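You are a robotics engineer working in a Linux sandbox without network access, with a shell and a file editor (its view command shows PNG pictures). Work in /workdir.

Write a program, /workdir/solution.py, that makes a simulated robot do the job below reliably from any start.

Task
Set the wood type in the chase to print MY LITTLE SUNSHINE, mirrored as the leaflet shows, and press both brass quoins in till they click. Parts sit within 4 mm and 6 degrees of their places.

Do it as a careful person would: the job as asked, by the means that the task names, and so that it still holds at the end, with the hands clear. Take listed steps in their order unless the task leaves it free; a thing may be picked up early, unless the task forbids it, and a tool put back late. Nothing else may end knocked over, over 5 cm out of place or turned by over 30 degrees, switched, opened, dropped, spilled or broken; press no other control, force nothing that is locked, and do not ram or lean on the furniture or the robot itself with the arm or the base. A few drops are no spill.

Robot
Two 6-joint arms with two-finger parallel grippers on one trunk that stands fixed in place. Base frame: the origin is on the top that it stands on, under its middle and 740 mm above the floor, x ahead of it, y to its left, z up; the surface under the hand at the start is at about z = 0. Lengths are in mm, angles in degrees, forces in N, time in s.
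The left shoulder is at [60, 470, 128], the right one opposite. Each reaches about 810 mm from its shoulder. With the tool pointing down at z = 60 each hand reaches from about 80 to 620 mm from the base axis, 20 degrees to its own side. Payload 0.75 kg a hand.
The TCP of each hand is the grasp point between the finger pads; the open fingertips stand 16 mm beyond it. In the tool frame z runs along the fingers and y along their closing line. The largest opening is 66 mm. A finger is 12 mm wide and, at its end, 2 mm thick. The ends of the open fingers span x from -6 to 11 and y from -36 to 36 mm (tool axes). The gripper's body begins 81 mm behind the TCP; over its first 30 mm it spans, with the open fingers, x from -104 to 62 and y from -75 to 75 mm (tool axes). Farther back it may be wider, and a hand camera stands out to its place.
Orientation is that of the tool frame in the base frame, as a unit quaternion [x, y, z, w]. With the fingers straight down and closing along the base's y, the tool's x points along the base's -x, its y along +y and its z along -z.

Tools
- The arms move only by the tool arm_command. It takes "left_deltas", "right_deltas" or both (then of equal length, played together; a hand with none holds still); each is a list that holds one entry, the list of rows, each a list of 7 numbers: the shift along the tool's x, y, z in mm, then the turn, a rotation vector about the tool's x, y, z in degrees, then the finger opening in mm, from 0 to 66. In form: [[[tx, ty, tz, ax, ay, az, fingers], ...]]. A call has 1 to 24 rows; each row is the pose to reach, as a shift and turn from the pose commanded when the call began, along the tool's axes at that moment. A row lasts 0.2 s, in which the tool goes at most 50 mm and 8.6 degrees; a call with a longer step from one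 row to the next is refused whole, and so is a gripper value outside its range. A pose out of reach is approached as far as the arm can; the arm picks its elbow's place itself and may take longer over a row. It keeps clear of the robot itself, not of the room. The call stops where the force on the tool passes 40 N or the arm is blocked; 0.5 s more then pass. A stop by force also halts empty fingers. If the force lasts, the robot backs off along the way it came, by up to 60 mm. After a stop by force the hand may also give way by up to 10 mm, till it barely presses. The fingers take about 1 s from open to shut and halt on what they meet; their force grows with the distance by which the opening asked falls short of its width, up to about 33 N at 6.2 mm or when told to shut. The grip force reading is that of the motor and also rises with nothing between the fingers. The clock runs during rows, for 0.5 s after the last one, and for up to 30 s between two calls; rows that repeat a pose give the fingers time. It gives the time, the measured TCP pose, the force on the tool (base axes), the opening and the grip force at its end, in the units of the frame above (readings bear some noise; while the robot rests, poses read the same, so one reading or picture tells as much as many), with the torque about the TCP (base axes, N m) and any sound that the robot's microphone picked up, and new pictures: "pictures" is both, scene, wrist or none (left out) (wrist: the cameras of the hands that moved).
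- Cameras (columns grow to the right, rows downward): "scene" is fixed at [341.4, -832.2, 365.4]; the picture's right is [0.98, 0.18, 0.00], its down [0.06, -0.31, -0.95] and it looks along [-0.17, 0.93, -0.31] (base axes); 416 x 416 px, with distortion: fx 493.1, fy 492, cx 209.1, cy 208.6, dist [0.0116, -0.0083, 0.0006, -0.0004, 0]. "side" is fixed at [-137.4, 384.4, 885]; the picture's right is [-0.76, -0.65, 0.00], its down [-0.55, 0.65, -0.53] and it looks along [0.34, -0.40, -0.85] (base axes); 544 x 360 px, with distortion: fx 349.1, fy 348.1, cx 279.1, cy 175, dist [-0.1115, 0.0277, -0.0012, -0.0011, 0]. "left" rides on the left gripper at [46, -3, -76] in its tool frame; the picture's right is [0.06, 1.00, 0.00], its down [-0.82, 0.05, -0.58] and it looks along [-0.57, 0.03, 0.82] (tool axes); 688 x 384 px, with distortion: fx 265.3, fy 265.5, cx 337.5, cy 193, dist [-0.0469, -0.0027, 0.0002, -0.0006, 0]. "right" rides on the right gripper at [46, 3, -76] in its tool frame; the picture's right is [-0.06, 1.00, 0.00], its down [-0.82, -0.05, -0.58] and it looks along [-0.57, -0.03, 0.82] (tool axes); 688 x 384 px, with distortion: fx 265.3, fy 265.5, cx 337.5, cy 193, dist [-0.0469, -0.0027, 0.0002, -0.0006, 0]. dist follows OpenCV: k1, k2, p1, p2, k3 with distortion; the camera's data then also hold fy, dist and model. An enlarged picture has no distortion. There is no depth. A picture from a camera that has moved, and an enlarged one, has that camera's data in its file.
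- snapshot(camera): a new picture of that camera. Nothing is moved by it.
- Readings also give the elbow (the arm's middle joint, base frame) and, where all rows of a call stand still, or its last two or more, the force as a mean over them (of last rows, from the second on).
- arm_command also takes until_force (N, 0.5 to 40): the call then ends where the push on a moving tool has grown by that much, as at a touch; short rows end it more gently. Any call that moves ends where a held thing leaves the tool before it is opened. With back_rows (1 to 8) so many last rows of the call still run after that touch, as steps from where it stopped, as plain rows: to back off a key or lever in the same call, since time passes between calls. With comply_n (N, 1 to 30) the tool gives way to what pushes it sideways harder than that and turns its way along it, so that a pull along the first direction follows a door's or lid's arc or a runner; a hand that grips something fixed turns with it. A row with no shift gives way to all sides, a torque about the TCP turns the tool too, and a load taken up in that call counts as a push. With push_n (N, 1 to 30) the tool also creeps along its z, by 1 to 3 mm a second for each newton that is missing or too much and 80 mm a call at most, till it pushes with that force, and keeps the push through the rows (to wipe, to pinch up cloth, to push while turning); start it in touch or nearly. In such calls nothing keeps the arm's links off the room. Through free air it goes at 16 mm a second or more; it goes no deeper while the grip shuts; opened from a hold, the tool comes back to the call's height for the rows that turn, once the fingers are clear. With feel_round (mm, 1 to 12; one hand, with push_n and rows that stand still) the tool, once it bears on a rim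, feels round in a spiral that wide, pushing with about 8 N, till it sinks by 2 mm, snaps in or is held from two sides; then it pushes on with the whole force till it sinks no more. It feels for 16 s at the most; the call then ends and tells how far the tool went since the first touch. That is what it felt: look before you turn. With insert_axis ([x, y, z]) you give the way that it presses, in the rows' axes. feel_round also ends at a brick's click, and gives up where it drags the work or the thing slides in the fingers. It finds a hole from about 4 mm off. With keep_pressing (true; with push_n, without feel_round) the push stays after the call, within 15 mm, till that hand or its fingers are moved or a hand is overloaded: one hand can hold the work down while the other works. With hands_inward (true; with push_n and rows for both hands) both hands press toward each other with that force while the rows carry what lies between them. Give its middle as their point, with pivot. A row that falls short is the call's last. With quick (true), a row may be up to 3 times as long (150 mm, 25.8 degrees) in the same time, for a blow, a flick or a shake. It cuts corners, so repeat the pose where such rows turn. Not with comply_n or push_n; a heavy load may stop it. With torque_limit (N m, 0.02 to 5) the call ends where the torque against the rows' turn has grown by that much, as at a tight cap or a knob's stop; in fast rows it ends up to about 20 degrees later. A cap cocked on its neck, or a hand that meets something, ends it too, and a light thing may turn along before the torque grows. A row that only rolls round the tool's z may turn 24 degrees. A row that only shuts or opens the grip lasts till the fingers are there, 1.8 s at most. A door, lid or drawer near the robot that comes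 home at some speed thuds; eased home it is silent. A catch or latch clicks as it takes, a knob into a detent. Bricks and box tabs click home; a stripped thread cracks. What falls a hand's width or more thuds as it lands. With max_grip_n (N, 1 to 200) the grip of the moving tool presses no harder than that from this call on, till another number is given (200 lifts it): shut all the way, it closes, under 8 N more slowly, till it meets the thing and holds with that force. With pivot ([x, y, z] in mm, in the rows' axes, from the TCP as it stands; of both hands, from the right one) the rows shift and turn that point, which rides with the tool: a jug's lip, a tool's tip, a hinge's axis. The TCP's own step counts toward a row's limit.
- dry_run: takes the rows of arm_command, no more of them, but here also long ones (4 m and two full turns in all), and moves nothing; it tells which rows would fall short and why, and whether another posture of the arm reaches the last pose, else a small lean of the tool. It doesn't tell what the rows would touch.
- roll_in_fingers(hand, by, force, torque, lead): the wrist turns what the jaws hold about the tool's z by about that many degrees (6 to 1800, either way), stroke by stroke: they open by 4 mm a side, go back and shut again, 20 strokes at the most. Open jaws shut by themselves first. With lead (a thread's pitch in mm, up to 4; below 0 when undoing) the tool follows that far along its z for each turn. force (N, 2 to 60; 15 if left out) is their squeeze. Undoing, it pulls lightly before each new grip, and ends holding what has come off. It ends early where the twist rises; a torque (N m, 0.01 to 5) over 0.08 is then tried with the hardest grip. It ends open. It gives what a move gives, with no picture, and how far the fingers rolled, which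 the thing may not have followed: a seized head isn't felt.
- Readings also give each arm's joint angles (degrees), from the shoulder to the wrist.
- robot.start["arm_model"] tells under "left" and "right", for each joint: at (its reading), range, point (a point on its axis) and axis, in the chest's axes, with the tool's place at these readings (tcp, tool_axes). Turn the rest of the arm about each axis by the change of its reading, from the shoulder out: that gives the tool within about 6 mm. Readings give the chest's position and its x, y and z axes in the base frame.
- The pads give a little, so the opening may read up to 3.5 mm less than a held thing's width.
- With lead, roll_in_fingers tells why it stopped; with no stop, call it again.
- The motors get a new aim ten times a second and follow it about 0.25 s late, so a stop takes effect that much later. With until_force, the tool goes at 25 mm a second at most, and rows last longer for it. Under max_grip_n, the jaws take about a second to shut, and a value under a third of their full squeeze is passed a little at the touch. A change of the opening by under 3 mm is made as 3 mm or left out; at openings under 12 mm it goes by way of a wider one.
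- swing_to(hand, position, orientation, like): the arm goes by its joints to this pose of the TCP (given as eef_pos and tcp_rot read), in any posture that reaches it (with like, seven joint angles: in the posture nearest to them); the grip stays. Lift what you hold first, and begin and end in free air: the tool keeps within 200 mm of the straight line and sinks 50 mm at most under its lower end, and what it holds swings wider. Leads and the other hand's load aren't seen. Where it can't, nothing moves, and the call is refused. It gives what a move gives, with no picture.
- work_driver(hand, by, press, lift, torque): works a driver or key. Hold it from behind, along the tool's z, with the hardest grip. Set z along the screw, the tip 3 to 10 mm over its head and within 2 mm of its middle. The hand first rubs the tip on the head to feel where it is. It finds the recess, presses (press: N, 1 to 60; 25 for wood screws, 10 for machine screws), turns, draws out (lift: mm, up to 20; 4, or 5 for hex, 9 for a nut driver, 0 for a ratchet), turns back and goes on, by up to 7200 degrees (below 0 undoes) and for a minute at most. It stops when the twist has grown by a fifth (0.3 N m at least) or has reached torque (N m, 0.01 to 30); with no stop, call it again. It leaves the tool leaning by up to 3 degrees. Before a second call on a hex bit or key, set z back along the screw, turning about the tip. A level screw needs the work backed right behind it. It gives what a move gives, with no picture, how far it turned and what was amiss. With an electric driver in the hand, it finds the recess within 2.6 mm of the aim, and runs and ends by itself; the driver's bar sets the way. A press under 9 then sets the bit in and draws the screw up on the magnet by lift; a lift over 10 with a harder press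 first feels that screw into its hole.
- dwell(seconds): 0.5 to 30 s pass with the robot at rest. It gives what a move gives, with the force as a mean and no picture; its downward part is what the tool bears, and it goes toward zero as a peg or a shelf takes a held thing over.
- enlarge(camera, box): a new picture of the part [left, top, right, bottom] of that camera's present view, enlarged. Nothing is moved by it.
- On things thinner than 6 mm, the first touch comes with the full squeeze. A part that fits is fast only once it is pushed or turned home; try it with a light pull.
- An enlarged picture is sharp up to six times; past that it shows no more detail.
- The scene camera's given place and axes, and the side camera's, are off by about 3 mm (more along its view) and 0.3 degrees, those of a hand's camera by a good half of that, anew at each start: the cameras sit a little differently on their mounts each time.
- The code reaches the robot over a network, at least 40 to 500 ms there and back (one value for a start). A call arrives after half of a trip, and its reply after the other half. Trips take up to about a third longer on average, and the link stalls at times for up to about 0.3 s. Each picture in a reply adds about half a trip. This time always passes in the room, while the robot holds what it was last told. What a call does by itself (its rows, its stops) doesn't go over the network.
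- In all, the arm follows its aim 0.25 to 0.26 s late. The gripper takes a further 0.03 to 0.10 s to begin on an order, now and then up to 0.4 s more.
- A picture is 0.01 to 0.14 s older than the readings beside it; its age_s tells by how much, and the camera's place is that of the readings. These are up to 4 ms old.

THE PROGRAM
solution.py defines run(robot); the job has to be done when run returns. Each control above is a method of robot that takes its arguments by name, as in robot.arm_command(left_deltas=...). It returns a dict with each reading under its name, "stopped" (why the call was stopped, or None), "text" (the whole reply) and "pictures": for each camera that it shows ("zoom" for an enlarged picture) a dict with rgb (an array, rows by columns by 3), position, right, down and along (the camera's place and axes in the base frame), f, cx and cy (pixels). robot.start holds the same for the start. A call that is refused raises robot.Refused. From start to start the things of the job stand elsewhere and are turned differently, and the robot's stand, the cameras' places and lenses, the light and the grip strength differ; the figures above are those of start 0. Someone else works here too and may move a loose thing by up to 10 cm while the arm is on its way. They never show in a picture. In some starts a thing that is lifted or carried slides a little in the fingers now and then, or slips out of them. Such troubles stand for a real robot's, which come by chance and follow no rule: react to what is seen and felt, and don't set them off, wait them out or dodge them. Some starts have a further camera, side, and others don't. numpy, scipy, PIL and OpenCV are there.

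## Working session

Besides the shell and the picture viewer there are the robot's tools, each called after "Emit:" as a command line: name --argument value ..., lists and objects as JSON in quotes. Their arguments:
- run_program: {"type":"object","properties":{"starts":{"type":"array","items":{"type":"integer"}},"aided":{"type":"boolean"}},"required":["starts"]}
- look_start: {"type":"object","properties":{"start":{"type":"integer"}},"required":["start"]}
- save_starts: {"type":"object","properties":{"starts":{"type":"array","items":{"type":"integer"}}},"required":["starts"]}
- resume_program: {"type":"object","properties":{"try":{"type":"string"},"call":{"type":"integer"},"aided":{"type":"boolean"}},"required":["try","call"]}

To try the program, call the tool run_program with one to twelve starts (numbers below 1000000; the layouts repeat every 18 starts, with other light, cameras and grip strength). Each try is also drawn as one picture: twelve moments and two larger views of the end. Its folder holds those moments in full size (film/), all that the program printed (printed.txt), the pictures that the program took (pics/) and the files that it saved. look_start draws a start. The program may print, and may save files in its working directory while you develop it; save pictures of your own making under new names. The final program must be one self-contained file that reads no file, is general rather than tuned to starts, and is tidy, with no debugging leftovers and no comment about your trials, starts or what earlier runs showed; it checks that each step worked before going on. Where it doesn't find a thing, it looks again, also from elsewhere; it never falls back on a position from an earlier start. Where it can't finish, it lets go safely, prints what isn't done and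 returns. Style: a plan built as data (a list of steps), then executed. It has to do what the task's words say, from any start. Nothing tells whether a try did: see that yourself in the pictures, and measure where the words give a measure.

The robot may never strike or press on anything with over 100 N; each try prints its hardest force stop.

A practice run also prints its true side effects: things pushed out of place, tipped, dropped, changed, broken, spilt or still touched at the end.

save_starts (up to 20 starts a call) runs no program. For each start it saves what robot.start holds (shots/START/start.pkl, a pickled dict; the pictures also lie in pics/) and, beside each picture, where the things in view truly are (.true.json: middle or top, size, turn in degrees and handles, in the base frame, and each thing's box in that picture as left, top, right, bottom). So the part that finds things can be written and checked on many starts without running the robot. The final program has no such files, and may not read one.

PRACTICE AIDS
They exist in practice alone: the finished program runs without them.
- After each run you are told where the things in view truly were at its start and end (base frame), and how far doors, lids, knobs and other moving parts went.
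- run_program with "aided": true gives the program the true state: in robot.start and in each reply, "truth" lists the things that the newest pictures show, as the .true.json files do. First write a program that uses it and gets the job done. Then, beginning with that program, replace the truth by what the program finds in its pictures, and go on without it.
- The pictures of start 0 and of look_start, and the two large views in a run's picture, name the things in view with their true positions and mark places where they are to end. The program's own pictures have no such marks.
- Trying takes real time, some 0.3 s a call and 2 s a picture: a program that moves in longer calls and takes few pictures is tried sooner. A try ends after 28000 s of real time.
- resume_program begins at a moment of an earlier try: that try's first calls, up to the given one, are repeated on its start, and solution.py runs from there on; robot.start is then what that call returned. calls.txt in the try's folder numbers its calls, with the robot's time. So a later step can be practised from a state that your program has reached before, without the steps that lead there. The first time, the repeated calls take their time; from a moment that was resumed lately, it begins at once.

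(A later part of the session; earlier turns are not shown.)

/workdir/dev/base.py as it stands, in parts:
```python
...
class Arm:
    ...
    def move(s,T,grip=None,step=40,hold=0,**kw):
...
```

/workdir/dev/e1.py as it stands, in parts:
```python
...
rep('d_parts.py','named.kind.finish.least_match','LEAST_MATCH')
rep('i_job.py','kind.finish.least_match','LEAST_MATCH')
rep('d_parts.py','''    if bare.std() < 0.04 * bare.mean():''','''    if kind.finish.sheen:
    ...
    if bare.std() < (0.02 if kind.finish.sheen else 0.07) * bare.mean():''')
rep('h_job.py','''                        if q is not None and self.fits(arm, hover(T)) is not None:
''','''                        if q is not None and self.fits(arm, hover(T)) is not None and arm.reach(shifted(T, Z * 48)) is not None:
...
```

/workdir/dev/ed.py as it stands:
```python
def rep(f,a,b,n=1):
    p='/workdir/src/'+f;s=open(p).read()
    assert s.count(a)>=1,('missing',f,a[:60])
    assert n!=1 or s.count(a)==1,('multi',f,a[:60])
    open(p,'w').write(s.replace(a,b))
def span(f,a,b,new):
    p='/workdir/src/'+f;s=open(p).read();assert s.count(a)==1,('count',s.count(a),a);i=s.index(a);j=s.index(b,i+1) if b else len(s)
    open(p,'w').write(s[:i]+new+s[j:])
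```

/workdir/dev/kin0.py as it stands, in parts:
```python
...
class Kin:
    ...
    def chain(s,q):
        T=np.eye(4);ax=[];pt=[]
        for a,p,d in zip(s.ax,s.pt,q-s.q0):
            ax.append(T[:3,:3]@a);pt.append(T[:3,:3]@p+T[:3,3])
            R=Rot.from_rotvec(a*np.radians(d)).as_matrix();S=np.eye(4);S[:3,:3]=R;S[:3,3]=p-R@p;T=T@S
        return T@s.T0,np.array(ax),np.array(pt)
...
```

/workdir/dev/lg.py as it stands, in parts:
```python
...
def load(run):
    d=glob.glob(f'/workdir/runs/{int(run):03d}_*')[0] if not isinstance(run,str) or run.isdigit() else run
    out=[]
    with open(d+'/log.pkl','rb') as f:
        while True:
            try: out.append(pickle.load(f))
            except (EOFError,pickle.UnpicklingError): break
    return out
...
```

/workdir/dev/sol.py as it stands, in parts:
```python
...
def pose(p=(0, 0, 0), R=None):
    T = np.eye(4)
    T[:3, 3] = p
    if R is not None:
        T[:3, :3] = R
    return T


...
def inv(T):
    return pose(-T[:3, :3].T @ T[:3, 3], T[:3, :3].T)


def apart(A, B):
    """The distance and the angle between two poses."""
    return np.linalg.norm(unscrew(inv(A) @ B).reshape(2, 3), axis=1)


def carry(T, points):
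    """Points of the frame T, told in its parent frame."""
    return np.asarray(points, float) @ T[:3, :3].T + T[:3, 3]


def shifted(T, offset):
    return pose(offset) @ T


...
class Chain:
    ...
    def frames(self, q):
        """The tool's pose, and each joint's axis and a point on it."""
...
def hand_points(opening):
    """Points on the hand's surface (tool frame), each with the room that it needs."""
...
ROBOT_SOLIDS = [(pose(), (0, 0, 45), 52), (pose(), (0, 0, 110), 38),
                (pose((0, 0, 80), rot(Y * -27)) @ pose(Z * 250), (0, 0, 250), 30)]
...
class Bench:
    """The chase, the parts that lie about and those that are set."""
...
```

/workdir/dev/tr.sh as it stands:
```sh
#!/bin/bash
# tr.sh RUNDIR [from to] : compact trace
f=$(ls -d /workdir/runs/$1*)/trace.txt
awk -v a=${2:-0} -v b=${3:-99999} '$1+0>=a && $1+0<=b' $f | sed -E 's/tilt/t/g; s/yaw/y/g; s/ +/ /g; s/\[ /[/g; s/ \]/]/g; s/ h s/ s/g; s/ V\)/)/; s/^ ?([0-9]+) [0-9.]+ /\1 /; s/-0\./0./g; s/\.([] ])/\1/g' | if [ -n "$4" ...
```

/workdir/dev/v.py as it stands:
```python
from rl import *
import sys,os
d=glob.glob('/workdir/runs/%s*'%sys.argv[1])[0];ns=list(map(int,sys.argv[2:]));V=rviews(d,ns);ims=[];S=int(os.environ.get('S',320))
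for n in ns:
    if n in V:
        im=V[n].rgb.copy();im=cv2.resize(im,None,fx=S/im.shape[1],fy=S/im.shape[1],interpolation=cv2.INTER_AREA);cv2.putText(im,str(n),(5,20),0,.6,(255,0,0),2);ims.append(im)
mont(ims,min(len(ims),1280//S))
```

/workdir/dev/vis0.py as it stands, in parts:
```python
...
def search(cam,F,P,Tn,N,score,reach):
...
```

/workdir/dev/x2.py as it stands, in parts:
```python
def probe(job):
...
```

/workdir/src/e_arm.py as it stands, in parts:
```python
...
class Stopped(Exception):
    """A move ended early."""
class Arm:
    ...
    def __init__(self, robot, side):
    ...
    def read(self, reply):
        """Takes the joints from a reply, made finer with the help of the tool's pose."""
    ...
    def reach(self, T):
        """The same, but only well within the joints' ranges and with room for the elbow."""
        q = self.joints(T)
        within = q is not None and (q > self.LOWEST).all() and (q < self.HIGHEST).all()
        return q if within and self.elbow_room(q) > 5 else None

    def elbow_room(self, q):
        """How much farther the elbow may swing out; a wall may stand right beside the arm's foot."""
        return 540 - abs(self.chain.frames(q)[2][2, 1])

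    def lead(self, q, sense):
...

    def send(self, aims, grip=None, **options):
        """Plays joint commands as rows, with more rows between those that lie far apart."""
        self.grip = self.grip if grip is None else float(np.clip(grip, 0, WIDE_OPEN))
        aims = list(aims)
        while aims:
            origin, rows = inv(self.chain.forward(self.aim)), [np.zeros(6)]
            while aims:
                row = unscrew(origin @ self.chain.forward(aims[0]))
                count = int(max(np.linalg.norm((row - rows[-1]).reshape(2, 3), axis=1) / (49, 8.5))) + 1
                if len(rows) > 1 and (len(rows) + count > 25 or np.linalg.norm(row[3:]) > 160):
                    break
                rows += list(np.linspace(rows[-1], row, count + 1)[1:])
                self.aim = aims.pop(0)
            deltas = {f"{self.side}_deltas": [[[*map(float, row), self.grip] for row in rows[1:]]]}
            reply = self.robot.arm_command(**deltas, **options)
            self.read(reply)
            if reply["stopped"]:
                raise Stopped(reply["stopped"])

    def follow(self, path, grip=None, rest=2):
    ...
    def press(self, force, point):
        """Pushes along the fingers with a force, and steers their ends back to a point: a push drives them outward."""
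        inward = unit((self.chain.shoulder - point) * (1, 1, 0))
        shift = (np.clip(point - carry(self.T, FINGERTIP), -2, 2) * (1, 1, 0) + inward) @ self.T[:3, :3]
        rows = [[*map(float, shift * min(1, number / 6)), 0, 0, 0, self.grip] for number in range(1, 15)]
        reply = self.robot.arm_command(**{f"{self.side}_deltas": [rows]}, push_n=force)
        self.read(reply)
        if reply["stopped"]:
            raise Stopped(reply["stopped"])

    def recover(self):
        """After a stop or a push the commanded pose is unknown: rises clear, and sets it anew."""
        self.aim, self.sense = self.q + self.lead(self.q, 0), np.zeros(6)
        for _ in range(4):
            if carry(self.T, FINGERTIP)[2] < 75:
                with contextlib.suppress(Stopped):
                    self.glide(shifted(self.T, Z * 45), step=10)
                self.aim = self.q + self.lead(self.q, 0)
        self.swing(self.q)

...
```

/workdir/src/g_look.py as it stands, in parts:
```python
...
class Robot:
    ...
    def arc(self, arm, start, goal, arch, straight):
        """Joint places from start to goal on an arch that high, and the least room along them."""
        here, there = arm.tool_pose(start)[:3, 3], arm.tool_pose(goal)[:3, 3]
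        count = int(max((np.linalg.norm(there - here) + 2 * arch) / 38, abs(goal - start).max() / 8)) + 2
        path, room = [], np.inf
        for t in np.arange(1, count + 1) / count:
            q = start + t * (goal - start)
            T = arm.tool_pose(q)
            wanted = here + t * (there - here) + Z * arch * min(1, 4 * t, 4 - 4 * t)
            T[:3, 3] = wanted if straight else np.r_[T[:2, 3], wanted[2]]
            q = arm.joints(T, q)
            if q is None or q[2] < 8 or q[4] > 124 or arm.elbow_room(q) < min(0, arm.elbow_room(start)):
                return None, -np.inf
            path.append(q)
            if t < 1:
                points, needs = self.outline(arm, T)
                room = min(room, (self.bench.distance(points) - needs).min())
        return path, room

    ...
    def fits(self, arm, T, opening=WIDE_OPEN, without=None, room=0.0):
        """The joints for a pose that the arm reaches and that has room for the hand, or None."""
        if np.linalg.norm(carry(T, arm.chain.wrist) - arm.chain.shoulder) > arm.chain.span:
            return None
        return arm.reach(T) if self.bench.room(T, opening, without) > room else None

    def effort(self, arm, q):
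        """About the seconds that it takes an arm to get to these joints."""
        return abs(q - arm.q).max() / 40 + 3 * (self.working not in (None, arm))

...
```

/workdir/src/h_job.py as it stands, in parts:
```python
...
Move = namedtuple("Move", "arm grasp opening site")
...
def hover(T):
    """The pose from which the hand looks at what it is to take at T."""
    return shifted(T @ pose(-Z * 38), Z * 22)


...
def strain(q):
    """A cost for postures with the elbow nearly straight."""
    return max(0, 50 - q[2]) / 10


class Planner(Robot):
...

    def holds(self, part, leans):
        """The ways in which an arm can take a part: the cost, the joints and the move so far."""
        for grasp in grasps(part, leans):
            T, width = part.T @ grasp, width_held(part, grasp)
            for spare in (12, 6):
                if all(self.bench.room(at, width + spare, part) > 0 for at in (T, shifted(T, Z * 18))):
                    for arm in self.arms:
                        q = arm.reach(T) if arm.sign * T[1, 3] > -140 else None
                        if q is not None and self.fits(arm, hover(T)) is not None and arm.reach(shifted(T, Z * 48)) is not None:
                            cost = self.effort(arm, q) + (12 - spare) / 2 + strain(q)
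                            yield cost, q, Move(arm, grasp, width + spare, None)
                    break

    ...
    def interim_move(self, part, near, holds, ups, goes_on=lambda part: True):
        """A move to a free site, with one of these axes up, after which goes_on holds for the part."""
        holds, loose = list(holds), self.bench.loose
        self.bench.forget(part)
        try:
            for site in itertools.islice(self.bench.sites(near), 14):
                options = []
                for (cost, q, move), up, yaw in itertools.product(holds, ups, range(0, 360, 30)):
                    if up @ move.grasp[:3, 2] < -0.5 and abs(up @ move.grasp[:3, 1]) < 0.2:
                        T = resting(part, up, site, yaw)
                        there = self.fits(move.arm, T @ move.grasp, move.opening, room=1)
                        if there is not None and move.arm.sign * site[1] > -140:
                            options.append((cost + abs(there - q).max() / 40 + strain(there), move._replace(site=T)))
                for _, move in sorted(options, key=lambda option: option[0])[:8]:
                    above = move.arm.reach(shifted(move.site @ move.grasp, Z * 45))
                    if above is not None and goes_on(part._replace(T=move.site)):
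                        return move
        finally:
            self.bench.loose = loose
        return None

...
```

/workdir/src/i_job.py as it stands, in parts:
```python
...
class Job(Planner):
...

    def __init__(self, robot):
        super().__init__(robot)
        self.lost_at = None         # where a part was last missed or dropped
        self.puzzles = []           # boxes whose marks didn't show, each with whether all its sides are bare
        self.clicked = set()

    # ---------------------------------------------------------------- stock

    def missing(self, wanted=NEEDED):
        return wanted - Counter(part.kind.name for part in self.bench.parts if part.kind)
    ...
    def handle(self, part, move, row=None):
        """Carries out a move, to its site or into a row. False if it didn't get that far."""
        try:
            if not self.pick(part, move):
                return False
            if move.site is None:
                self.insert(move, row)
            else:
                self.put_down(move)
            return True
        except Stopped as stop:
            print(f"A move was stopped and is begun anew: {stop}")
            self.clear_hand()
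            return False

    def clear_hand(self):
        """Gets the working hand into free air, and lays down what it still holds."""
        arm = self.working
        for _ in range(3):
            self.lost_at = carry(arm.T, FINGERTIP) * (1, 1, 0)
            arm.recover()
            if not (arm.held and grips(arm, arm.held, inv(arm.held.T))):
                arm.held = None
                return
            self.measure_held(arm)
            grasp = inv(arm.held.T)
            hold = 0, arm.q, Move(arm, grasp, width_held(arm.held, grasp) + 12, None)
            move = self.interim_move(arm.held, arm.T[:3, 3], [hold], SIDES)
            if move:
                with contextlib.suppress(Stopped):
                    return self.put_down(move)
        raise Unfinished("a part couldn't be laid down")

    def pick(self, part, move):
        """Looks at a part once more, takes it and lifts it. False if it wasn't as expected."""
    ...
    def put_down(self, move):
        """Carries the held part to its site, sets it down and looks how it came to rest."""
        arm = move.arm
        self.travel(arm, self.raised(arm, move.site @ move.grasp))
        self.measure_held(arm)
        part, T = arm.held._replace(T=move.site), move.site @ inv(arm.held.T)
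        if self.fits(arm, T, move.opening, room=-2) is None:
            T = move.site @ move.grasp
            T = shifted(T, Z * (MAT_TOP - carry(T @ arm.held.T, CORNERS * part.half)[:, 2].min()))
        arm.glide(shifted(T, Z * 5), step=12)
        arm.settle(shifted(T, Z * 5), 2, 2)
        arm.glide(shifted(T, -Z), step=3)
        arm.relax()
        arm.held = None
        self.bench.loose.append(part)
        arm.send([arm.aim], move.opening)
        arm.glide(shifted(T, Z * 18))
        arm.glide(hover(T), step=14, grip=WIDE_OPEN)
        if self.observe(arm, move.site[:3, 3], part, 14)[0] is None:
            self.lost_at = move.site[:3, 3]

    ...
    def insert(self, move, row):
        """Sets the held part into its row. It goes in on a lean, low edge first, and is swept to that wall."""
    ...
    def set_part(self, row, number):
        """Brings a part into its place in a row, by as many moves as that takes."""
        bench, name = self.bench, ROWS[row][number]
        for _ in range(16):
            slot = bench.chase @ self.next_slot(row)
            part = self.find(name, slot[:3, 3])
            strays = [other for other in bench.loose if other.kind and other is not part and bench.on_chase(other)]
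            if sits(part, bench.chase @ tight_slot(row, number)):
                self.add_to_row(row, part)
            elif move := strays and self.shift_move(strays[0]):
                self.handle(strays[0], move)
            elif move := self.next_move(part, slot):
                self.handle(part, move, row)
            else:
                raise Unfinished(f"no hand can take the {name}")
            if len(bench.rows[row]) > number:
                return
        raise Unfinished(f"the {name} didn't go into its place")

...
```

```bash
cd /workdir/dev; cat > p3.py <<'E'
from rl import *
import sol
out=pickle.load(open('../runs/022_start35/probe.pkl','rb'))
b=Bench(pose((3000,0,18)))
def solids(pts):
    r=[]
    for T,h,rad in ROBOT_SOLIDS:
        d=abs(carry(inv(T),pts))-h;be=np.linalg.norm(np.maximum(d[:,:2],0),axis=1)+np.minimum(d[:,:2].max(1),0)-rad;d=np.c_[be,d[:,2]]
        r.append(np.linalg.norm(np.maximum(d,0),axis=1)+np.minimum(d.max(1),0))
    return np.array(r)
for name,heading,yaw,lean,op,Ts,text in out:
    m=re.search(r'\(row (\d+): ([^;]*); short by ([\d.]+)',text)
    if m and 'body' not in m[2]: continue
    i=int(m[1])-2 if m else 21
    if i<1: print(name,heading,yaw,lean,op,'first',text[:10]);continue
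    T=Ts[i-1];pts,needs=hand_points(op);d=solids(carry(T,pts))-needs;k,n=np.unravel_index(d.argmin(),d.shape)
    print(name,heading,yaw,lean,op,'last ok r=%d'%(({'foot':215}.get(name,200))-6*(i-1)),'' if m else 'ALL','room %.0f solid %d pt %s'%(d.min(),k,pts[n]))
E
python p3.py
```

```text
foot 65 0 0 34 last ok r=155  room -10 solid 4 pt [  45.  -75. -100.]
foot 65 0 0 66 last ok r=173  room 8 solid 4 pt [  45.  -75. -100.]
foot 65 0 25 34 last ok r=125  room -2 solid 3 pt [  8.2 -17.   16. ]
foot 65 45 0 34 last ok r=149  room 18 solid 4 pt [ 60. -12. -68.]
foot 65 45 0 66 last ok r=149  room 17 solid 3 pt [ 15.6 -41.2  -3. ]
foot 65 45 25 34 last ok r=119  room -3 solid 3 pt [  8.2 -19.5  16. ]
foot 65 90 0 34 last ok r=143  room 9 solid 4 pt [  45.   75. -100.]
foot 65 90 0 66 last ok r=149  room 14 solid 4 pt [  45.   75. -100.]
foot 65 90 25 34 last ok r=113  room -5 solid 3 pt [ 3.  19.5 16. ]
foot 65 135 0 34 last ok r=161  room -3 solid 4 pt [  45.   75. -100.]
foot 65 135 0 66 last ok r=173  room 9 solid 4 pt [  45.   75. -100.]
foot 65 135 25 34 last ok r=131  room 0 solid 3 pt [ 8.2 19.5 16. ]
foot 65 180 0 34 last ok r=155  room -12 solid 4 pt [ -45.   75. -100.]
foot 65 180 0 66 last ok r=173  room 6 solid 4 pt [ -45.   75. -100.]
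foot 65 270 0 34 last ok r=149  room -34 solid 4 pt [-116.  -26. -108.]
foot 65 270 0 66 last ok r=149  room -34 solid 4 pt [-116.  -26. -108.]
foot 65 270 25 34 last ok r=113  room -12 solid 4 pt [-104.  -26.  -85.]
foot 65 315 0 34 last ok r=161  room -3 solid 4 pt [ -45.  -75. -100.]
foot 65 315 0 66 last ok r=173  room 8 solid 4 pt [ -45.  -75. -100.]
foot 65 315 25 34 last ok r=131  room 0 solid 3 pt [ -2.2 -19.5  16. ]
post -80 0 0 34 last ok r=98  room -21 solid 1 pt [ 22.  75. -70.]
post -80 0 0 66 last ok r=110  room -11 solid 1 pt [ 22.  75. -70.]
post -80 0 25 34 last ok r=80 ALL room 7 solid 1 pt [ 22.  75. -70.]
post -80 45 0 34 last ok r=92  room -24 solid 2 pt [ -45.   75. -100.]
post -80 45 0 66 last ok r=104  room -17 solid 2 pt [ -45.   75. -100.]
post -80 45 25 34 last ok r=80 ALL room 9 solid 0 pt [-12.3  27.3 -10. ]
post -80 90 0 34 last ok r=128  room -14 solid 2 pt [-104.   26.  -85.]
post -80 90 0 66 last ok r=128  room -14 solid 2 pt [-104.   26.  -85.]
post -80 90 25 34 last ok r=80 ALL room 1 solid 2 pt [-104.   26.  -85.]
post -80 135 0 34 last ok r=98  room -30 solid 2 pt [-100.  -26. -135.]
post -80 135 0 66 last ok r=98  room -30 solid 2 pt [-100.  -26. -135.]
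post -80 135 25 34 last ok r=80 ALL room 0 solid 2 pt [-104.  -26.  -85.]
post -80 180 0 34 last ok r=98  room -20 solid 1 pt [-25. -75. -70.]
post -80 180 0 66 last ok r=110  room -10 solid 1 pt [-25. -75. -70.]
post -80 180 25 34 last ok r=80 ALL room 8 solid 1 pt [-25. -75. -70.]
post -80 315 0 34 last ok r=80  room -9 solid 1 pt [ 60.  12. -68.]
post -80 315 0 66 last ok r=80  room -9 solid 1 pt [ 60.  12. -68.]
post -80 315 25 34 last ok r=80 ALL room 13 solid 0 pt [ 18.3  27.3 -10. ]
post -110 0 0 34 last ok r=104  room -20 solid 1 pt [-25.  75. -70.]
post -110 0 0 66 last ok r=110  room -14 solid 1 pt [-25.  75. -70.]
post -110 0 25 34 last ok r=80 ALL room 6 solid 2 pt [-25.  75. -70.]
post -110 45 0 34 last ok r=80  room -18 solid 2 pt [ -45.   75. -100.]
post -110 45 0 66 last ok r=80  room -18 solid 2 pt [ -45.   75. -100.]
post -110 45 25 34 last ok r=80 ALL room 8 solid 2 pt [ -45.   75. -100.]
post -110 90 0 34 last ok r=140  room -23 solid 2 pt [-116.  -26. -108.]
post -110 90 0 66 last ok r=140  room -23 solid 2 pt [-116.  -26. -108.]
post -110 90 25 34 last ok r=80  room -20 solid 2 pt [-116.    0. -108.]
post -110 135 0 34 last ok r=92  room -33 solid 2 pt [ -45.  -75. -100.]
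post -110 135 0 66 last ok r=110  room -25 solid 2 pt [ -45.  -75. -100.]
post -110 135 25 34 last ok r=80 ALL room 1 solid 2 pt [ -45.  -75. -100.]
post -110 180 0 34 last ok r=104  room -16 solid 1 pt [ 22. -75. -70.]
post -110 180 0 66 last ok r=104  room -16 solid 1 pt [ 22. -75. -70.]
post -110 180 25 34 last ok r=80 ALL room 5 solid 2 pt [ 22. -75. -70.]
post -110 315 0 34 last ok r=92  room -28 solid 2 pt [  45.   75. -100.]
post -110 315 0 66 last ok r=104  room -24 solid 2 pt [  45.   75. -100.]
```

```bash
cd /workdir; python - <<'E'
import sys;sys.path.insert(0,'dev')
from ed import *
rep('e_arm.py','''        return q if within and self.elbow_room(q) > 5 else None

    def elbow_room(self, q):
        """How much farther the elbow may swing out; a wall may stand right beside the arm's foot."""
        return 540 - abs(self.chain.frames(q)[2][2, 1])
''','''        return q if within and self.leeway(q) > 5 else None

    def leeway(self, q):
        """The room that the hand has to the arm's own column, or the elbow to a wall right beside it."""
        T, _, points = self.chain.frames(q)
        return min(np.linalg.norm((carry(T, -Z * 85) - points[0])[:2]) - 170, 540 - abs(points[2, 1]))
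''')
rep('e_arm.py','but only well within the joints\' ranges and with room for the elbow.','but only well within the joints\' ranges and with some leeway.')
rep('g_look.py','arm.elbow_room(q) < min(0, arm.elbow_room(start))','arm.leeway(q) < min(0, arm.leeway(start))')
rep('e_arm.py','''            deltas = {f"{self.side}_deltas": [[[*map(float, row), self.grip] for row in rows[1:]]]}
            reply = self.robot.arm_command(**deltas, **options)
            self.read(reply)
            if reply["stopped"]:
                raise Stopped(reply["stopped"])
''','''            self.command(rows[1:], **options)
''')
rep('e_arm.py','''    def send(self, aims''','''    def command(self, rows, **options):
        """Plays rows of shifts and turns."""
        deltas = {f"{self.side}_deltas": [[[*map(float, row), self.grip] for row in rows]]}
        reply = self.robot.arm_command(**deltas, **options)
        self.read(reply)
        if reply["stopped"] or "out of reach" in reply["text"]:
            raise Stopped(reply["stopped"] or "the arm fell short")

    def send(self, aims''')
span('e_arm.py','        rows = [[*map(float, shift * min','    def recover','''        self.command([np.r_[shift, 0, 0, 0] * min(1, number / 6) for number in range(1, 15)], push_n=force)

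''')
rep('h_job.py','''    def holds(self, part, leans):''','''    def __init__(self, robot):
        super().__init__(robot)
        self.failures = []          # the arm and the pose of each taking or laying down that went wrong

    def shunned(self, arm, T):
        """Whether an arm has failed twice at a pose."""
        return sum(other is arm and (apart(T, pose) < 10).all() for other, pose in self.failures) > 1

    def holds(self, part, leans):'''.replace('apart(T, pose)','apart(T, at)').replace('other, pose in','other, at in'))
span('h_job.py','                        q = arm.reach(T) if arm.sign * T[1, 3] > -140 else None','                    break','''                        q = arm.reach(T) if arm.sign * T[1, 3] > -140 and not self.shunned(arm, T) else None
                        if q is not None and self.can_leave(arm, T):
                            cost = self.effort(arm, q) + (12 - spare) / 2 + strain(q)
                            yield cost, q, Move(arm, grasp, width + spare, None)
''')
rep('h_job.py','''    def holds(self, part, leans):''','''    def can_leave(self, arm, T):
        """Whether a hand at T can rise from there, and can draw back to look."""
        return arm.reach(shifted(T, Z * 48)) is not None and self.fits(arm, hover(T)) is not None

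    def holds(self, part, leans):''')
rep('h_job.py','''                    above = move.arm.reach(shifted(move.site @ move.grasp, Z * 45))
                    if above is not None and goes_on(part._replace(T=move.site)):
''','''                    T = move.site @ move.grasp
                    if self.can_leave(move.arm, T) and not self.shunned(move.arm, T) and goes_on(part._replace(T=move.site)):
''')
span('i_job.py','''        try:
            if not self.pick(part, move):''','    def clear_hand','''        goal = part.T @ move.grasp
        try:
            if self.pick(part, move):
                if move.site is None:
                    self.insert(move, row)
                else:
                    goal = move.site @ move.grasp
                    self.put_down(move)
                return True
        except Stopped as stop:
            print(f"A move was stopped and is begun anew: {stop}")
            self.clear_hand()
        self.failures.append((move.arm, goal))
        return False

''')
rep('i_job.py','''                self.handle(part, move, row)
            else:
''','''                self.handle(part, move, row)
            elif self.failures:
                self.failures = []
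            else:
''')
E
grep -n "elbow_room" src/*; grep '=== step' runs/016_start28/trace.txt | awk '{print $1,$2,$5,$7,$NF}' | tr '\n' ';'; cat dev/k5.py
```

```text
0 0.0 0 the 0;53 113.7 1 the 89;143 235.8 2 M 216;691 1214.6 3 Y 1404;713 1247.5 4 blank 1445;734 1276.6 5 L 1484;755 1310.2 6 I 1524;797 1365.5 7 T 1592;818 1397.2 8 T 1633;840 1430.9 9 L 1678;898 1517.0 10 E 1781;920 1551.1 11 S 1822;943 1584.8 12 U 1860;969 1626.2 13 N 1904;992 1662.8 14 S 1946;1016 1696.5 15 H 1984;1042 1734.9 16 I 2030;1066 1767.3 17 N 2073;1090 1804.2 18 E 2117;1111 1840.2 19 heart 2160;1131 1871.8 20 over 2199;1151 1873.7 21 the 2211;1199 1953.2 22 the 2303;1267 2059.9 23 the 2429;1290 2106.8 24 the 2528;1300 2123.6 25 wall 2556;1336 2163.4 26 the 2596;from jb import *
import json,sys
CH={1:(150,0),13:(150,0),0:(200,0),17:(200,0),2:(300,-50),4:(300,-50)}
def layout(s):
    P={}
    for f in glob.glob('/workdir/shots/%d/pics/*.true.json'%s):
        for t in json.load(open(f))['things']: P[tuple(t['centre'])]=t
    return list(P.values())
def mkpart(t,flip=0):
    w=t['name'].split();name={'blank':'blank','brass':'quoin'}.get(w[0]) or ('heart' if 'heart' in t['name'] else 'quoin' if 'quoin' in t['name'] else w[1].upper())
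    k=KINDS[name];R=rot(Z*t['yaw'])
    if t['tilt']>45:
        h=t['foot_top_z'][1]-t['foot_top_z'][0]
        R=R@rot(Y*90*(1-2*flip)) if abs(h-2*k.half[0])<abs(h-22) else R@rot(X*90*(1-2*flip))
        z=t['foot_top_z'][0]+abs(R[2])@k.half
    else: z=t['foot_top_z'][0]+k.half[2]
    return Part(k,pose((*t['centre'][:2],z),R),k.half,1,1)
if __name__=='__main__':
  for s in map(int,sys.argv[1:]):
    class R: start=pickle.load(open('../shots/%d/start.pkl'%s,'rb'))
    j=Job(R);j.bench=Bench(pose((*CH.get(s,(250,0)),18)));out=[];t0=time.time()
    for a in j.arms: a.q=a.joints(j.rest_pose(a))
    ts=[t for t in layout(s) if 'block' in t['name'] or 'quoin' in t['name']];j.bench.loose=[mkpart(t,s%2) for t in ts]
    for row,name in [(r,n) for r,ns in enumerate(ROWS) for n in ns]:
        slot=j.bench.chase@j.next_slot(row);ps=[p for p in j.bench.loose if p.kind.name==name];seq=''
        if ps:
            part=min(ps,key=lambda p:np.linalg.norm(p.T[:3,3]-slot[:3,3])-500*p.T[2,2]);p0=part.T[:3,3]
            for i in range(6):
                m=j.next_move(part,slot)
                if m is None: seq+='!FAIL%s'%part.T[:3,3];j.bench.forget(part);break
                j.bench.forget(part);j.working=m.arm
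                if m.site is None: seq+=m.arm.side[0];break
                seq+='f' if upward(m.site)@upward(part.T)<.5 else 's';part=part._replace(T=m.site);j.bench.loose.append(part)
        j.bench.rows[row].append(Part(KINDS[name],slot,KINDS[name].half,1,1))
        out.append(name+':'+(seq or '-'))
    print(s,len(ts),' '.join(out),'%.0fs'%(time.time()-t0),flush=True)
```

```bash
cd /workdir; W=130 dev/tr.sh 016_start28 52 700 | grep -v 'obs .* (None)' | grep -v ' scan ' | awk '{ if ($1<150 || $2!="obs" || $1>640) print }' | head -150
```

```text
53 solve -> [0.4 0.6 0.5 0.4 0.4 0.3 0.7 0.3 0.2 0.2 0.4 0.4 0.3 0.3 0.9 0.5 0.3 0.4 0.3 0.6] 
53 === step 1 find the parts wall 89
53 survey f
56 obs left (<O [383 160.5 18] t0 y-178 s0.93 m0.98>) 
57 obs left (<A [323.2 215.7 18] t0 y2 s0.86 m0.97>) 
58 obs left (<Y [410.3 -51 17.5] t0 y180 s0.98 m0.98>) 
59 obs left (<E [384.3 74.5 17.8] t0 y134 s0.93 m0.92>) 
60 obs left (<L [212.3 178.9 17.9] t0 y76 s0.88 m0.99>) 
61 obs left (<T [416.9 178.7 17.7] t0 y76 s0.94 m0.98>) 
63 obs left (<R [382.9 271.3 18.2] t0 y-4 s0.81 m0.98>) 
67 obs left (<heart [274.5 317.5 17.8] t0 y93 s0.90 m0.96>) 
68 obs left (<None [234.2 367.5 10.7] t0 y104 h[14 21.6 21.6] s0.98 m0.00>) 
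69 obs left (<I [417.3 232.1 17.5] t0 y72 s0.90 m0.99>) 
77 obs right (<S [468.3 -135.5 17.8] t0 y-44 s0.89 m0.98>) 
78 obs right (<S [355.6 -198.5 17.6] t0 y65 s0.90 m0.97>) 
79 obs right (<None [404.1 -136.3 15] t0 y-122 h[19.7 21.8 16.1] s0.93 m0.00>) 
80 obs right (<T [269.7 -231.6 18] t0 y-59 s1.00 m0.90>) 
84 obs right (<None [173.2 97.9 20.9] t38 y97 h[21 22 16] s0.90 m0.00>) cpu1.3
87 obs right (<N [332.3 -271.7 17.6] t0 y-69 s0.95 m0.98>) 
88 obs right (<None [280.4 -328.4 10.6] t0 y142 h[14.2 22.4 21.3] s0.88 m0.00>) 
92 obs right (<U [171.2 110.1 17.8] t0 y8 s0.72 m0.98>) 
93 obs right (<None [403.7 -135.9 15.1] t0 y-122 h[19.7 22 16.3] s0.88 m0.00>) 
94 obs right (<N [122.6 -158.8 10.6] t0 y133 s0.86 m0.99>) 
96 obs right (<H [172.2 162.4 17.7] t0 y71 s0.83 m0.98>) 
101 obs left (<None [465.3 67.7 8.2] t0 y143 h[20.5 22.5 16.6] s0.94 m0.00>) cpu1.3
102 obs left (<I [461 25.2 17.8] t0 y-148 s0.86 m0.97>) 
108 obs left (<None [235.5 367.8 10.7] t0 y104 h[14.1 21.4 21.5] s0.89 m0.00>) 
109 obs left (<None [463.3 73.9 14.8] t0 y142 h[19.9 22.2 16.1] s0.93 m0.00>) 
118 obs right (<M [336.3 -356.3 11.1] t0 y-61 s0.67 m0.88>) 
119 obs right (<None [403.7 -136.9 14.9] t0 y-122 h[20.1 22.1 16.3] s0.88 m0.00>) 
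123 obs right (<E [19.9 -205.9 11.1] t0 y12 s0.86 m0.93>) 
125 identify <None [280.4 -328.4 10.6] t0 y142 h[14.2 22.4 21.3] s0.88 m0.00>
127 obs right (<None [287.1 -326.3 10.6] t0 y142 h[14.4 22.7 21] s0.99 m0.00>) 
130 obs right (<None [269.9 -330.1 10.1] t0 y143 h[21.2 23 20.4] s0.95 m0.00>) 
133 obs right (<None [276.6 -321 10.4] t0 y142 h[15 22.6 20.4] s0.95 m0.00>) 
133 identify -> (<None [276.6 -321 10.4] t0 y142 h[15 22.6 20.4] s0.95 m0.00> True) cpu1.9
133 identify <None [403.7 -136.9 14.9] t0 y-122 h[20.1 22.1 16.3] s0.88 m0.00>
135 obs right (<quoin [404.1 -137.9 15.1] t90 y58 s0.81 m0.94>) 
135 identify -> (<quoin [404.1 -137.9 15.1] t90 y58 s0.81 m0.94> False) 
135 identify <None [463.3 73.9 14.8] t0 y142 h[19.9 22.2 16.1] s0.93 m0.00>
137 obs right (<quoin [462.5 70.8 15] t90 y-36 s0.96 m0.98>) 
137 identify -> (<quoin [462.5 70.8 15] t90 y-36 s0.96 m0.98> False) 
137 identify <None [235.5 367.8 10.7] t0 y104 h[14.1 21.4 21.5] s0.89 m0.00>
140 obs left (<None [232 367.2 10.8] t0 y104 h[11.3 21.5 21.8] s0.82 m0.00>) 
143 obs left (<L [235.5 369.1 10.8] t90 y87 s0.84 m0.92>) 
143 identify -> (<L [235.5 369.1 10.8] t90 y87 s0.84 m0.92> False) cpu1.3
143 === step 2 set M in row 1 wall 216
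143 next <M -> <right ax[0 -1 0] z[0 0 -1] o34 siteNone> 
146 obs right (<M [333.3 -350.9 14.6] t31 y-63 s0.81 m0.95>) 
146 pick -> False 
146 next <M -> <right ax[0 -1 0] z[0 0 -1] o34 site[196.9 -204.2 17.8]> 
148 obs right (<N [335.4 -352.2 15.3] t25 y-64 s0.80 m0.80>) 
148 pick -> False 
148 survey f [333.3 -350.9 14.6] 1
154 identify <None [457.2 -322.4 13.1] t45 y-90 h[13.2 22.8 21.1] s0.83 m0.00>
156 identify -> (None False) 
156 identify <None [229.8 -76.1 15.9] t0 y90 h[23.3 22.7 11.4] s0.71 m0.00>
160 identify -> (None False) cpu2.1
179 identify <None [298.9 -83 17.3] t0 y90 h[18.1 22.8 20.1] s0.78 m0.00>
181 identify -> (None False) cpu1.2
181 turn_puzzles f
181 survey f None 1
190 identify <None [276.3 -96.6 26.2] t0 y90 h[21.9 21.6 16.5] s0.83 m0.00>
192 identify -> (None False) cpu1.3
192 identify <None [231.1 -96.4 26] t0 y91 h[21.6 21.6 15.9] s0.81 m0.00>
194 identify -> (None False) cpu1.3
194 identify <None [275.8 26.4 28.3] t0 y180 h[12.6 21.1 20.4] s0.81 m0.00>
196 identify -> (None False) 
196 identify <None [230.2 42.6 20.7] t0 y-180 h[12.6 21.4 21.7] s0.79 m0.00>
198 identify -> (None False) 
204 identify <None [300 -105.3 18.4] t0 y-178 h[11.7 21.2 23] s0.86 m0.00>
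208 identify -> (None False) cpu1.6
208 identify <None [234.3 -88.7 30.9] t12 y88 h[15.6 22.7 20.6] s0.81 m0.00>
210 identify -> (None False) 
210 identify <None [259.8 -88.5 24.7] t0 y-91 h[23.1 22.2 13] s0.76 m0.00>
212 identify -> (None False) 
223 identify <None [252.1 103.5 28.4] t0 y-178 h[13.5 23 20.5] s0.78 m0.00>
225 identify -> (None False) 
225 identify <None [209.4 99.6 12.7] t0 y90 h[18.8 21.1 11.4] s0.81 m0.00>
227 identify -> (None False) cpu1.3
227 identify <None [230 81.1 22.6] t0 y180 h[22.9 22.5 8.3] s0.84 m0.00>
231 identify -> (None False) cpu2.3
242 identify <None [227.4 90.9 16.4] t0 y-180 h[20.6 23.7 13.8] s0.86 m0.00>
246 identify -> (None False) cpu3.8
246 identify <None [280.2 90.1 21.8] t44 y90 h[11.8 22.4 22.6] s0.94 m0.00>
248 identify -> (None False) 
254 identify <None [210 -99.2 14.3] t0 y90 h[20.4 19.9 14.8] s0.75 m0.00>
258 identify -> (None False) cpu2.7
269 identify <None [292.7 -98.2 31.2] t14 y88 h[18.5 22.8 21.3] s0.81 m0.00>
271 identify -> (None False) cpu1.2
271 identify <None [211.4 -97.7 28.7] t0 y91 h[17.6 21.4 21.4] s0.85 m0.00>
273 identify -> (None False) 
273 identify <None [230.3 -87.6 28.7] t0 y90 h[19.6 22.8 21.3] s0.83 m0.00>
277 identify -> (None False) cpu2.0
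277 identify <None [277.2 -87.3 19.6] t15 y90 h[18.8 22.5 21.3] s0.91 m0.00>
279 identify -> (None False) cpu1.1
279 identify <None [230.6 75.6 15] t0 y-180 h[22.1 23.3 9.3] s0.87 m0.00>
281 identify -> (None False) 
281 identify <None [209.9 90.5 19.4] t0 y90 h[18.1 23.6 19.3] s0.71 m0.00>
283 identify -> (None False) 
303 identify <None [299.4 329.6 10.8] t0 y-179 h[20.5 21.6 22.1] s0.71 m0.00>
305 identify -> (None False) 
305 identify <None [300.1 114.5 25] t0 y90 h[19.7 24.5 13.8] s0.71 m0.00>
307 identify -> (None False) cpu1.1
313 identify <None [174.7 324.1 13.2] t40 y179 h[15.9 22.5 18] s0.84 m0.00>
315 identify -> (None False) 
335 identify <None [288.3 90.9 19.3] t0 y91 h[18.5 21.4 19.3] s0.84 m0.00>
337 identify -> (None False) 
337 identify <None [214.7 90.1 31] t42 y91 h[13.5 23.2 20.7] s0.96 m0.00>
339 identify -> (None False) cpu1.2
339 identify <None [220.5 54.5 15.3] t0 y88 h[22.4 21.1 10.3] s0.75 m0.00>
341 identify -> (None False) 
362 identify <None [176.7 -326.8 8.5] t0 y180 h[21.6 22.4 16.8] s0.76 m0.00>
364 identify -> (None False) cpu1.0
369 identify <None [184.6 325.7 17.6] t22 y180 h[20.6 22.2 13.3] s0.83 m0.00>
371 identify -> (None False) 
371 survey f [333.3 -350.9 14.6] 1
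378 identify <None [250.4 -111 28.1] t0 y179 h[22.1 21.4 20.1] s0.71 m0.00>
380 identify -> (None False) 
380 identify <None [208.6 -100.6 20.7] t0 y90 h[17.7 23.6 21.3] s0.78 m0.00>
382 identify -> (None False) cpu1.4
389 identify <None [279 -88.8 25.1] t40 y90 h[19.9 21.8 21.4] s0.89 m0.00>
391 identify -> (None False) 
391 identify <None [299.8 -87 13.4] t0 y-91 h[18.7 22 12.5] s0.80 m0.00>
393 identify -> (None False) 
403 turn_puzzles f
403 survey f None 1
413 identify <None [251.9 -88.2 25.5] t0 y-180 h[20.7 23.2 14.2] s0.87 m0.00>
415 identify -> (None False) 
415 identify <None [275.6 -87.7 28.5] t22 y90 h[20.5 22.2 12.9] s0.96 m0.00>
417 identify -> (None False) 
417 identify <None [228.7 -87.5 28.8] t6 y90 h[19.4 22.5 21.6] s0.83 m0.00>
419 identify -> (None False) 
419 identify <None [229.7 69.9 23.2] t0 y91 h[21.7 22.3 9.8] s0.83 m0.00>
421 identify -> (None False) 
421 identify <None [222 96.1 18.3] t0 y178 h[10.8 22.4 23] s0.75 m0.00>
423 identify -> (None False) 
430 identify <None [278 69 15.4] t0 y90 h[22.2 23.2 10.2] s0.84 m0.00>
434 identify -> (None False) cpu2.7
434 identify <None [304.1 85.3 18] t0 y90 h[12.6 23.5 16.2] s0.75 m0.00>
436 identify -> (None False) 
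442 identify <None [277.9 -89.3 15.6] t0 y180 h[21.7 23.3 11] s0.75 m0.00>
446 identify -> (None False) cpu3.3
446 identify <None [254.9 -86.2 25.7] t0 y-180 h[22.7 23.3 15.1] s0.75 m0.00>
448 identify -> (None False) 
466 identify <None [227.8 74.6 28.4] t20 y91 h[20.6 21.7 13.4] s0.93 m0.00>
468 identify -> (None False) 
468 identify <None [271.3 68.3 31.9] t27 y91 h[18.3 21.6 21.1] s0.93 m0.00>
470 identify -> (None False) 
470 identify <None [296.9 6.1 18] t0 y88 h[10.7 21.6 22.2] s0.75 m0.00>
```

```bash
cd /workdir; W=130 dev/tr.sh 016_start28 470 700 | grep -v 'obs .* (None)' | grep -v ' scan ' | grep -v -e 'identify' -e 'obs.*<None' | head -50; S=420 python dev/v.py 016_start28 118 146 148; sed -n 215,299p src/d_parts.py
```

```text
597 survey f [333.3 -350.9 14.6] 2
603 obs right (<M [333.3 -350.2 15.3] t30 y-62 s0.79 m0.95>) 
605 obs right (<N [332.1 -271.5 17.8] t0 y110 s0.84 m0.98>) 
607 obs right (<T [268.9 -231.7 17.8] t0 y-60 s0.86 m0.93>) 
609 next <M -> <right ax[0 -1 0] z[0 0 -1] o34 site[196.9 -204.2 17.7]> 
611 obs right (<M [336.7 -350.5 12.8] t24 y-65 s0.74 m0.96>) 
611 pick -> False 
611 next <M -> <right ax[0 -1 0] z[0 0 -1] o34 site[416.9 -243.8 17.7]> 
613 obs right (<M [333.7 -350.7 14.1] t31 y-63 s0.84 m0.95>) 
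613 pick -> False 
613 next <M -> <right ax[0 -1 0] z[0 0 -1] o34 site[196.9 -204.2 17.7]> 
615 obs right (<M [335.7 -350.5 14.9] t30 y-64 s0.78 m0.97>) 
615 pick -> False 
615 next <M -> <right ax[0 -1 0] z[0 0 -1] o34 site[196.9 -204.2 17.8]> 
617 pick -> False 
625 survey f [335.7 -350.5 14.9] 1
640 obs right (<M [333.7 -350 15.6] t29 y-63 s1.00 m0.97>) 
643 next <M -> <right ax[-1 0 0] z[0 0 -1] o31 site[196.9 -204.2 17.7]> 
645 obs right (<M [335.6 -354 10.5] t11 y-63 s0.67 m0.93>) 
645 pick -> False 
645 next <M -> <right ax[0 -1 0] z[0 0 -1] o34 siteNone> 
647 obs right (<M [341.7 -348.8 5.5] t27 y-64 s0.67 m0.89>) 
647 pick -> False 
647 next <M -> <right ax[0 -1 0] z[0 0 -1] o34 site[416.9 -243.8 17.7]> 
649 obs right (<M [332.6 -351.7 15.5] t29 y-63 s0.78 m0.91>) 
649 pick -> False 
649 next <M -> <right ax[0 -1 0] z[0 0 -1] o34 site[196.9 -204.2 17.8]> 
651 obs right (<M [336.9 -350.7 12.8] t24 y-65 s0.67 m0.96>) 
651 pick -> False 
651 next <M -> <right ax[0 -1 0] z[0 0 -1] o34 site[416.9 -243.8 17.7]> 
653 obs right (<M [333.5 -350.8 13.9] t31 y-63 s0.83 m0.95>) 
653 pick -> False 
653 next <M -> <right ax[0 -1 0] z[0 0 -1] o34 site[196.9 -204.2 17.7]> 
655 obs right (<M [333.7 -351.7 15.2] t29 y-63 s0.81 m0.97>) 
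665 held <M [2.9 0.1 18.2] t179 y-91 s0.71 m0.84> rot[0.1 0.6 0.6] 
672 obs right (<M [196.3 -205 18] t0 y-30 s0.81 m0.96>) 
672 next <M -> <right ax[0 -1 0] z[0 0 -1] o34 siteNone> 
674 obs right (<M [196.4 -205.1 17.9] t0 y-30 s0.83 m0.96>) 
682 held <M [4.3 0.1 18] t178 y-91 s0.69 m0.86> rot[0.1 1.7 0.7] 
683 chase d[0.1 0.2 0.6 0.2 0.3 0.2] 
691 see_in_row right 0 0 -> <M [278.4 -89.8 20.9] t0 y-0 s0.94 m0.95> 
691 === step 3 set Y in row 1 wall 1404
691 next <Y -> <right ax[0 1 0] z[0 0 -1] o34 siteNone> 
693 obs right (<Y [411.3 -51.5 17.8] t0 y180 s0.97 m0.95>) 
    points = face + grid(xs, ys, 0).transpose(1, 0, 2) @ T[:3, :3].T
    bare = cv2.GaussianBlur(sample(view.smooth, view.project(points)) @ kind.finish.colours, (0, 0), 0.6)
    if kind.finish.sheen:
        bare, template = (image / (cv2.GaussianBlur(image, (0, 0), 2 * kind.finish.sheen) + 1) for image in (bare, template))
    if bare.std() < (0.02 if kind.finish.sheen else 0.07) * bare.mean():
        return 0.0, np.zeros(3)
    match = cv2.matchTemplate(bare, template, cv2.TM_CCOEFF_NORMED)
    row, column = np.unravel_index(match.argmax(), match.shape)
    return float(match.max()), np.array([column - slack, row - slack, 0]) / 2


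def name_box(view, box):
    """The part that a fitted box is, if the picture shows its marks."""
    guesses = []
    for turn in CUBE_TURNS:
        for kind in KINDS.values():
            if np.abs(abs(turn.T) @ box.half - kind.half).max() < 1.8:
                T = box.T @ pose(R=turn)
                T = T @ pose(Z * (abs(turn[:, 2]) @ box.half - kind.half[2]))
                match, shift = match_face(view, T, kind, 3)
                guesses.append((match, T @ pose(shift), kind))
    guesses.sort(key=lambda guess: -guess[0])
    parts = [fit_part(view, T, kind.half, (3, 3, 3, 4, 4, 4), kind) for match, T, kind in guesses[:2] if match > 0.5]
    parts = [part for part in parts if part and part.match > LEAST_MATCH]
    return max(parts, key=lambda part: part.match, default=None)


def read_part(view, middle, reach, levels):
    """The part near a point, named if its marks show; None if no box is there."""
    best, least = None, 0.7
    for widths, tilts in (((12, 14, 16, 18, 20), (0,)), ((13, 16, 19), (13, 26, 39))):
        found = search_boxes(view, middle, reach, resting_boxes(levels, widths, tilts))
        for score, T, half in found:
            box = score > max(0.45, found[0][0] - 0.08) and fit_part(view, T, half, (2, 2, 2, 3, 3, 4))
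            if box:
                named = name_box(view, box)
                if named and named.share > 0.55 and named.share + 2 * (named.match - LEAST_MATCH) > 0.8:
                    return named
                if box.share > least:
                    best, least = box, box.share
        if found[0][0] < 0.42 or least > 0.85:
            break
        least += 0.1
    return best


def same_box(known, box):
    """A known box at the pose of a new one, if that has its size and lies about as it did."""
    turn = max(CUBE_TURNS, key=lambda turn: np.trace(known.T[:3, :3].T @ box.T[:3, :3] @ turn))
    T, half = box.T @ pose(R=turn), abs(turn.T) @ box.half
    if (apart(known.T, T) > (9, 20)).any() or abs(half - known.half).max() > 1.3:
        return None
    return box._replace(T=T, half=(half + known.half) / 2)


def same_part(view, known, reach):
    """A named part found anew near its pose, unless its face shows without its marks."""
    boxes = [(rot(Z * yaw) @ known.T[:3, :3], known.half, known.T[2, 3]) for yaw in range(-18, 19, 3)]
    guesses = [T for score, T, _ in search_boxes(view, known.T[:3, 3], reach, boxes, 3) if score > 0.42]
    part = best_fit(view, guesses, known, (2, 2, 2, 2, 2, 2))
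    return None if part is None or (known.kind.marks and is_bare(view, part, part.T[:3, 2])) else part


def same_shape(box, kind):
    """The box as a part of that kind with its face as high as can be, if the sizes agree."""
    errors = [abs(abs(turn.T) @ box.half - kind.half).max() - 0.25 * (box.T[2, :3] @ turn[:, 2]) for turn in CUBE_TURNS]
    if min(errors) < 1:
        return box._replace(kind=kind, T=box.T @ pose(R=CUBE_TURNS[np.argmin(errors)]), half=kind.half)
    return None


def is_bare(view, box, side):
    """Whether the picture shows the face of a box that looks toward side well, and without marks."""
    turn = max(CUBE_TURNS, key=lambda turn: side @ box.T[:3, :3] @ turn[:, 2])
    T, half = box.T @ pose(R=turn), abs(turn.T) @ box.half
    points = carry(T, grid(*(np.linspace(-1, 1, 21) * (h - 2.5) for h in half[:2]), half[2]))
    seen = view.shows(points)
    if unit(view.eye - points[10, 10]) @ T[:3, 2] < 0.33 or seen.mean() < 0.7:
        return False
    for finish in (WOOD, BRASS):
        bare = sample(view.smooth, view.project(points)) @ finish.colours
        dark = cv2.morphologyEx(bare, cv2.MORPH_BLACKHAT, np.ones((13, 13)))
        if np.percentile(dark[seen], 90) > 0.2 * np.median((bare + dark)[seen]):
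            return False
    return True
```

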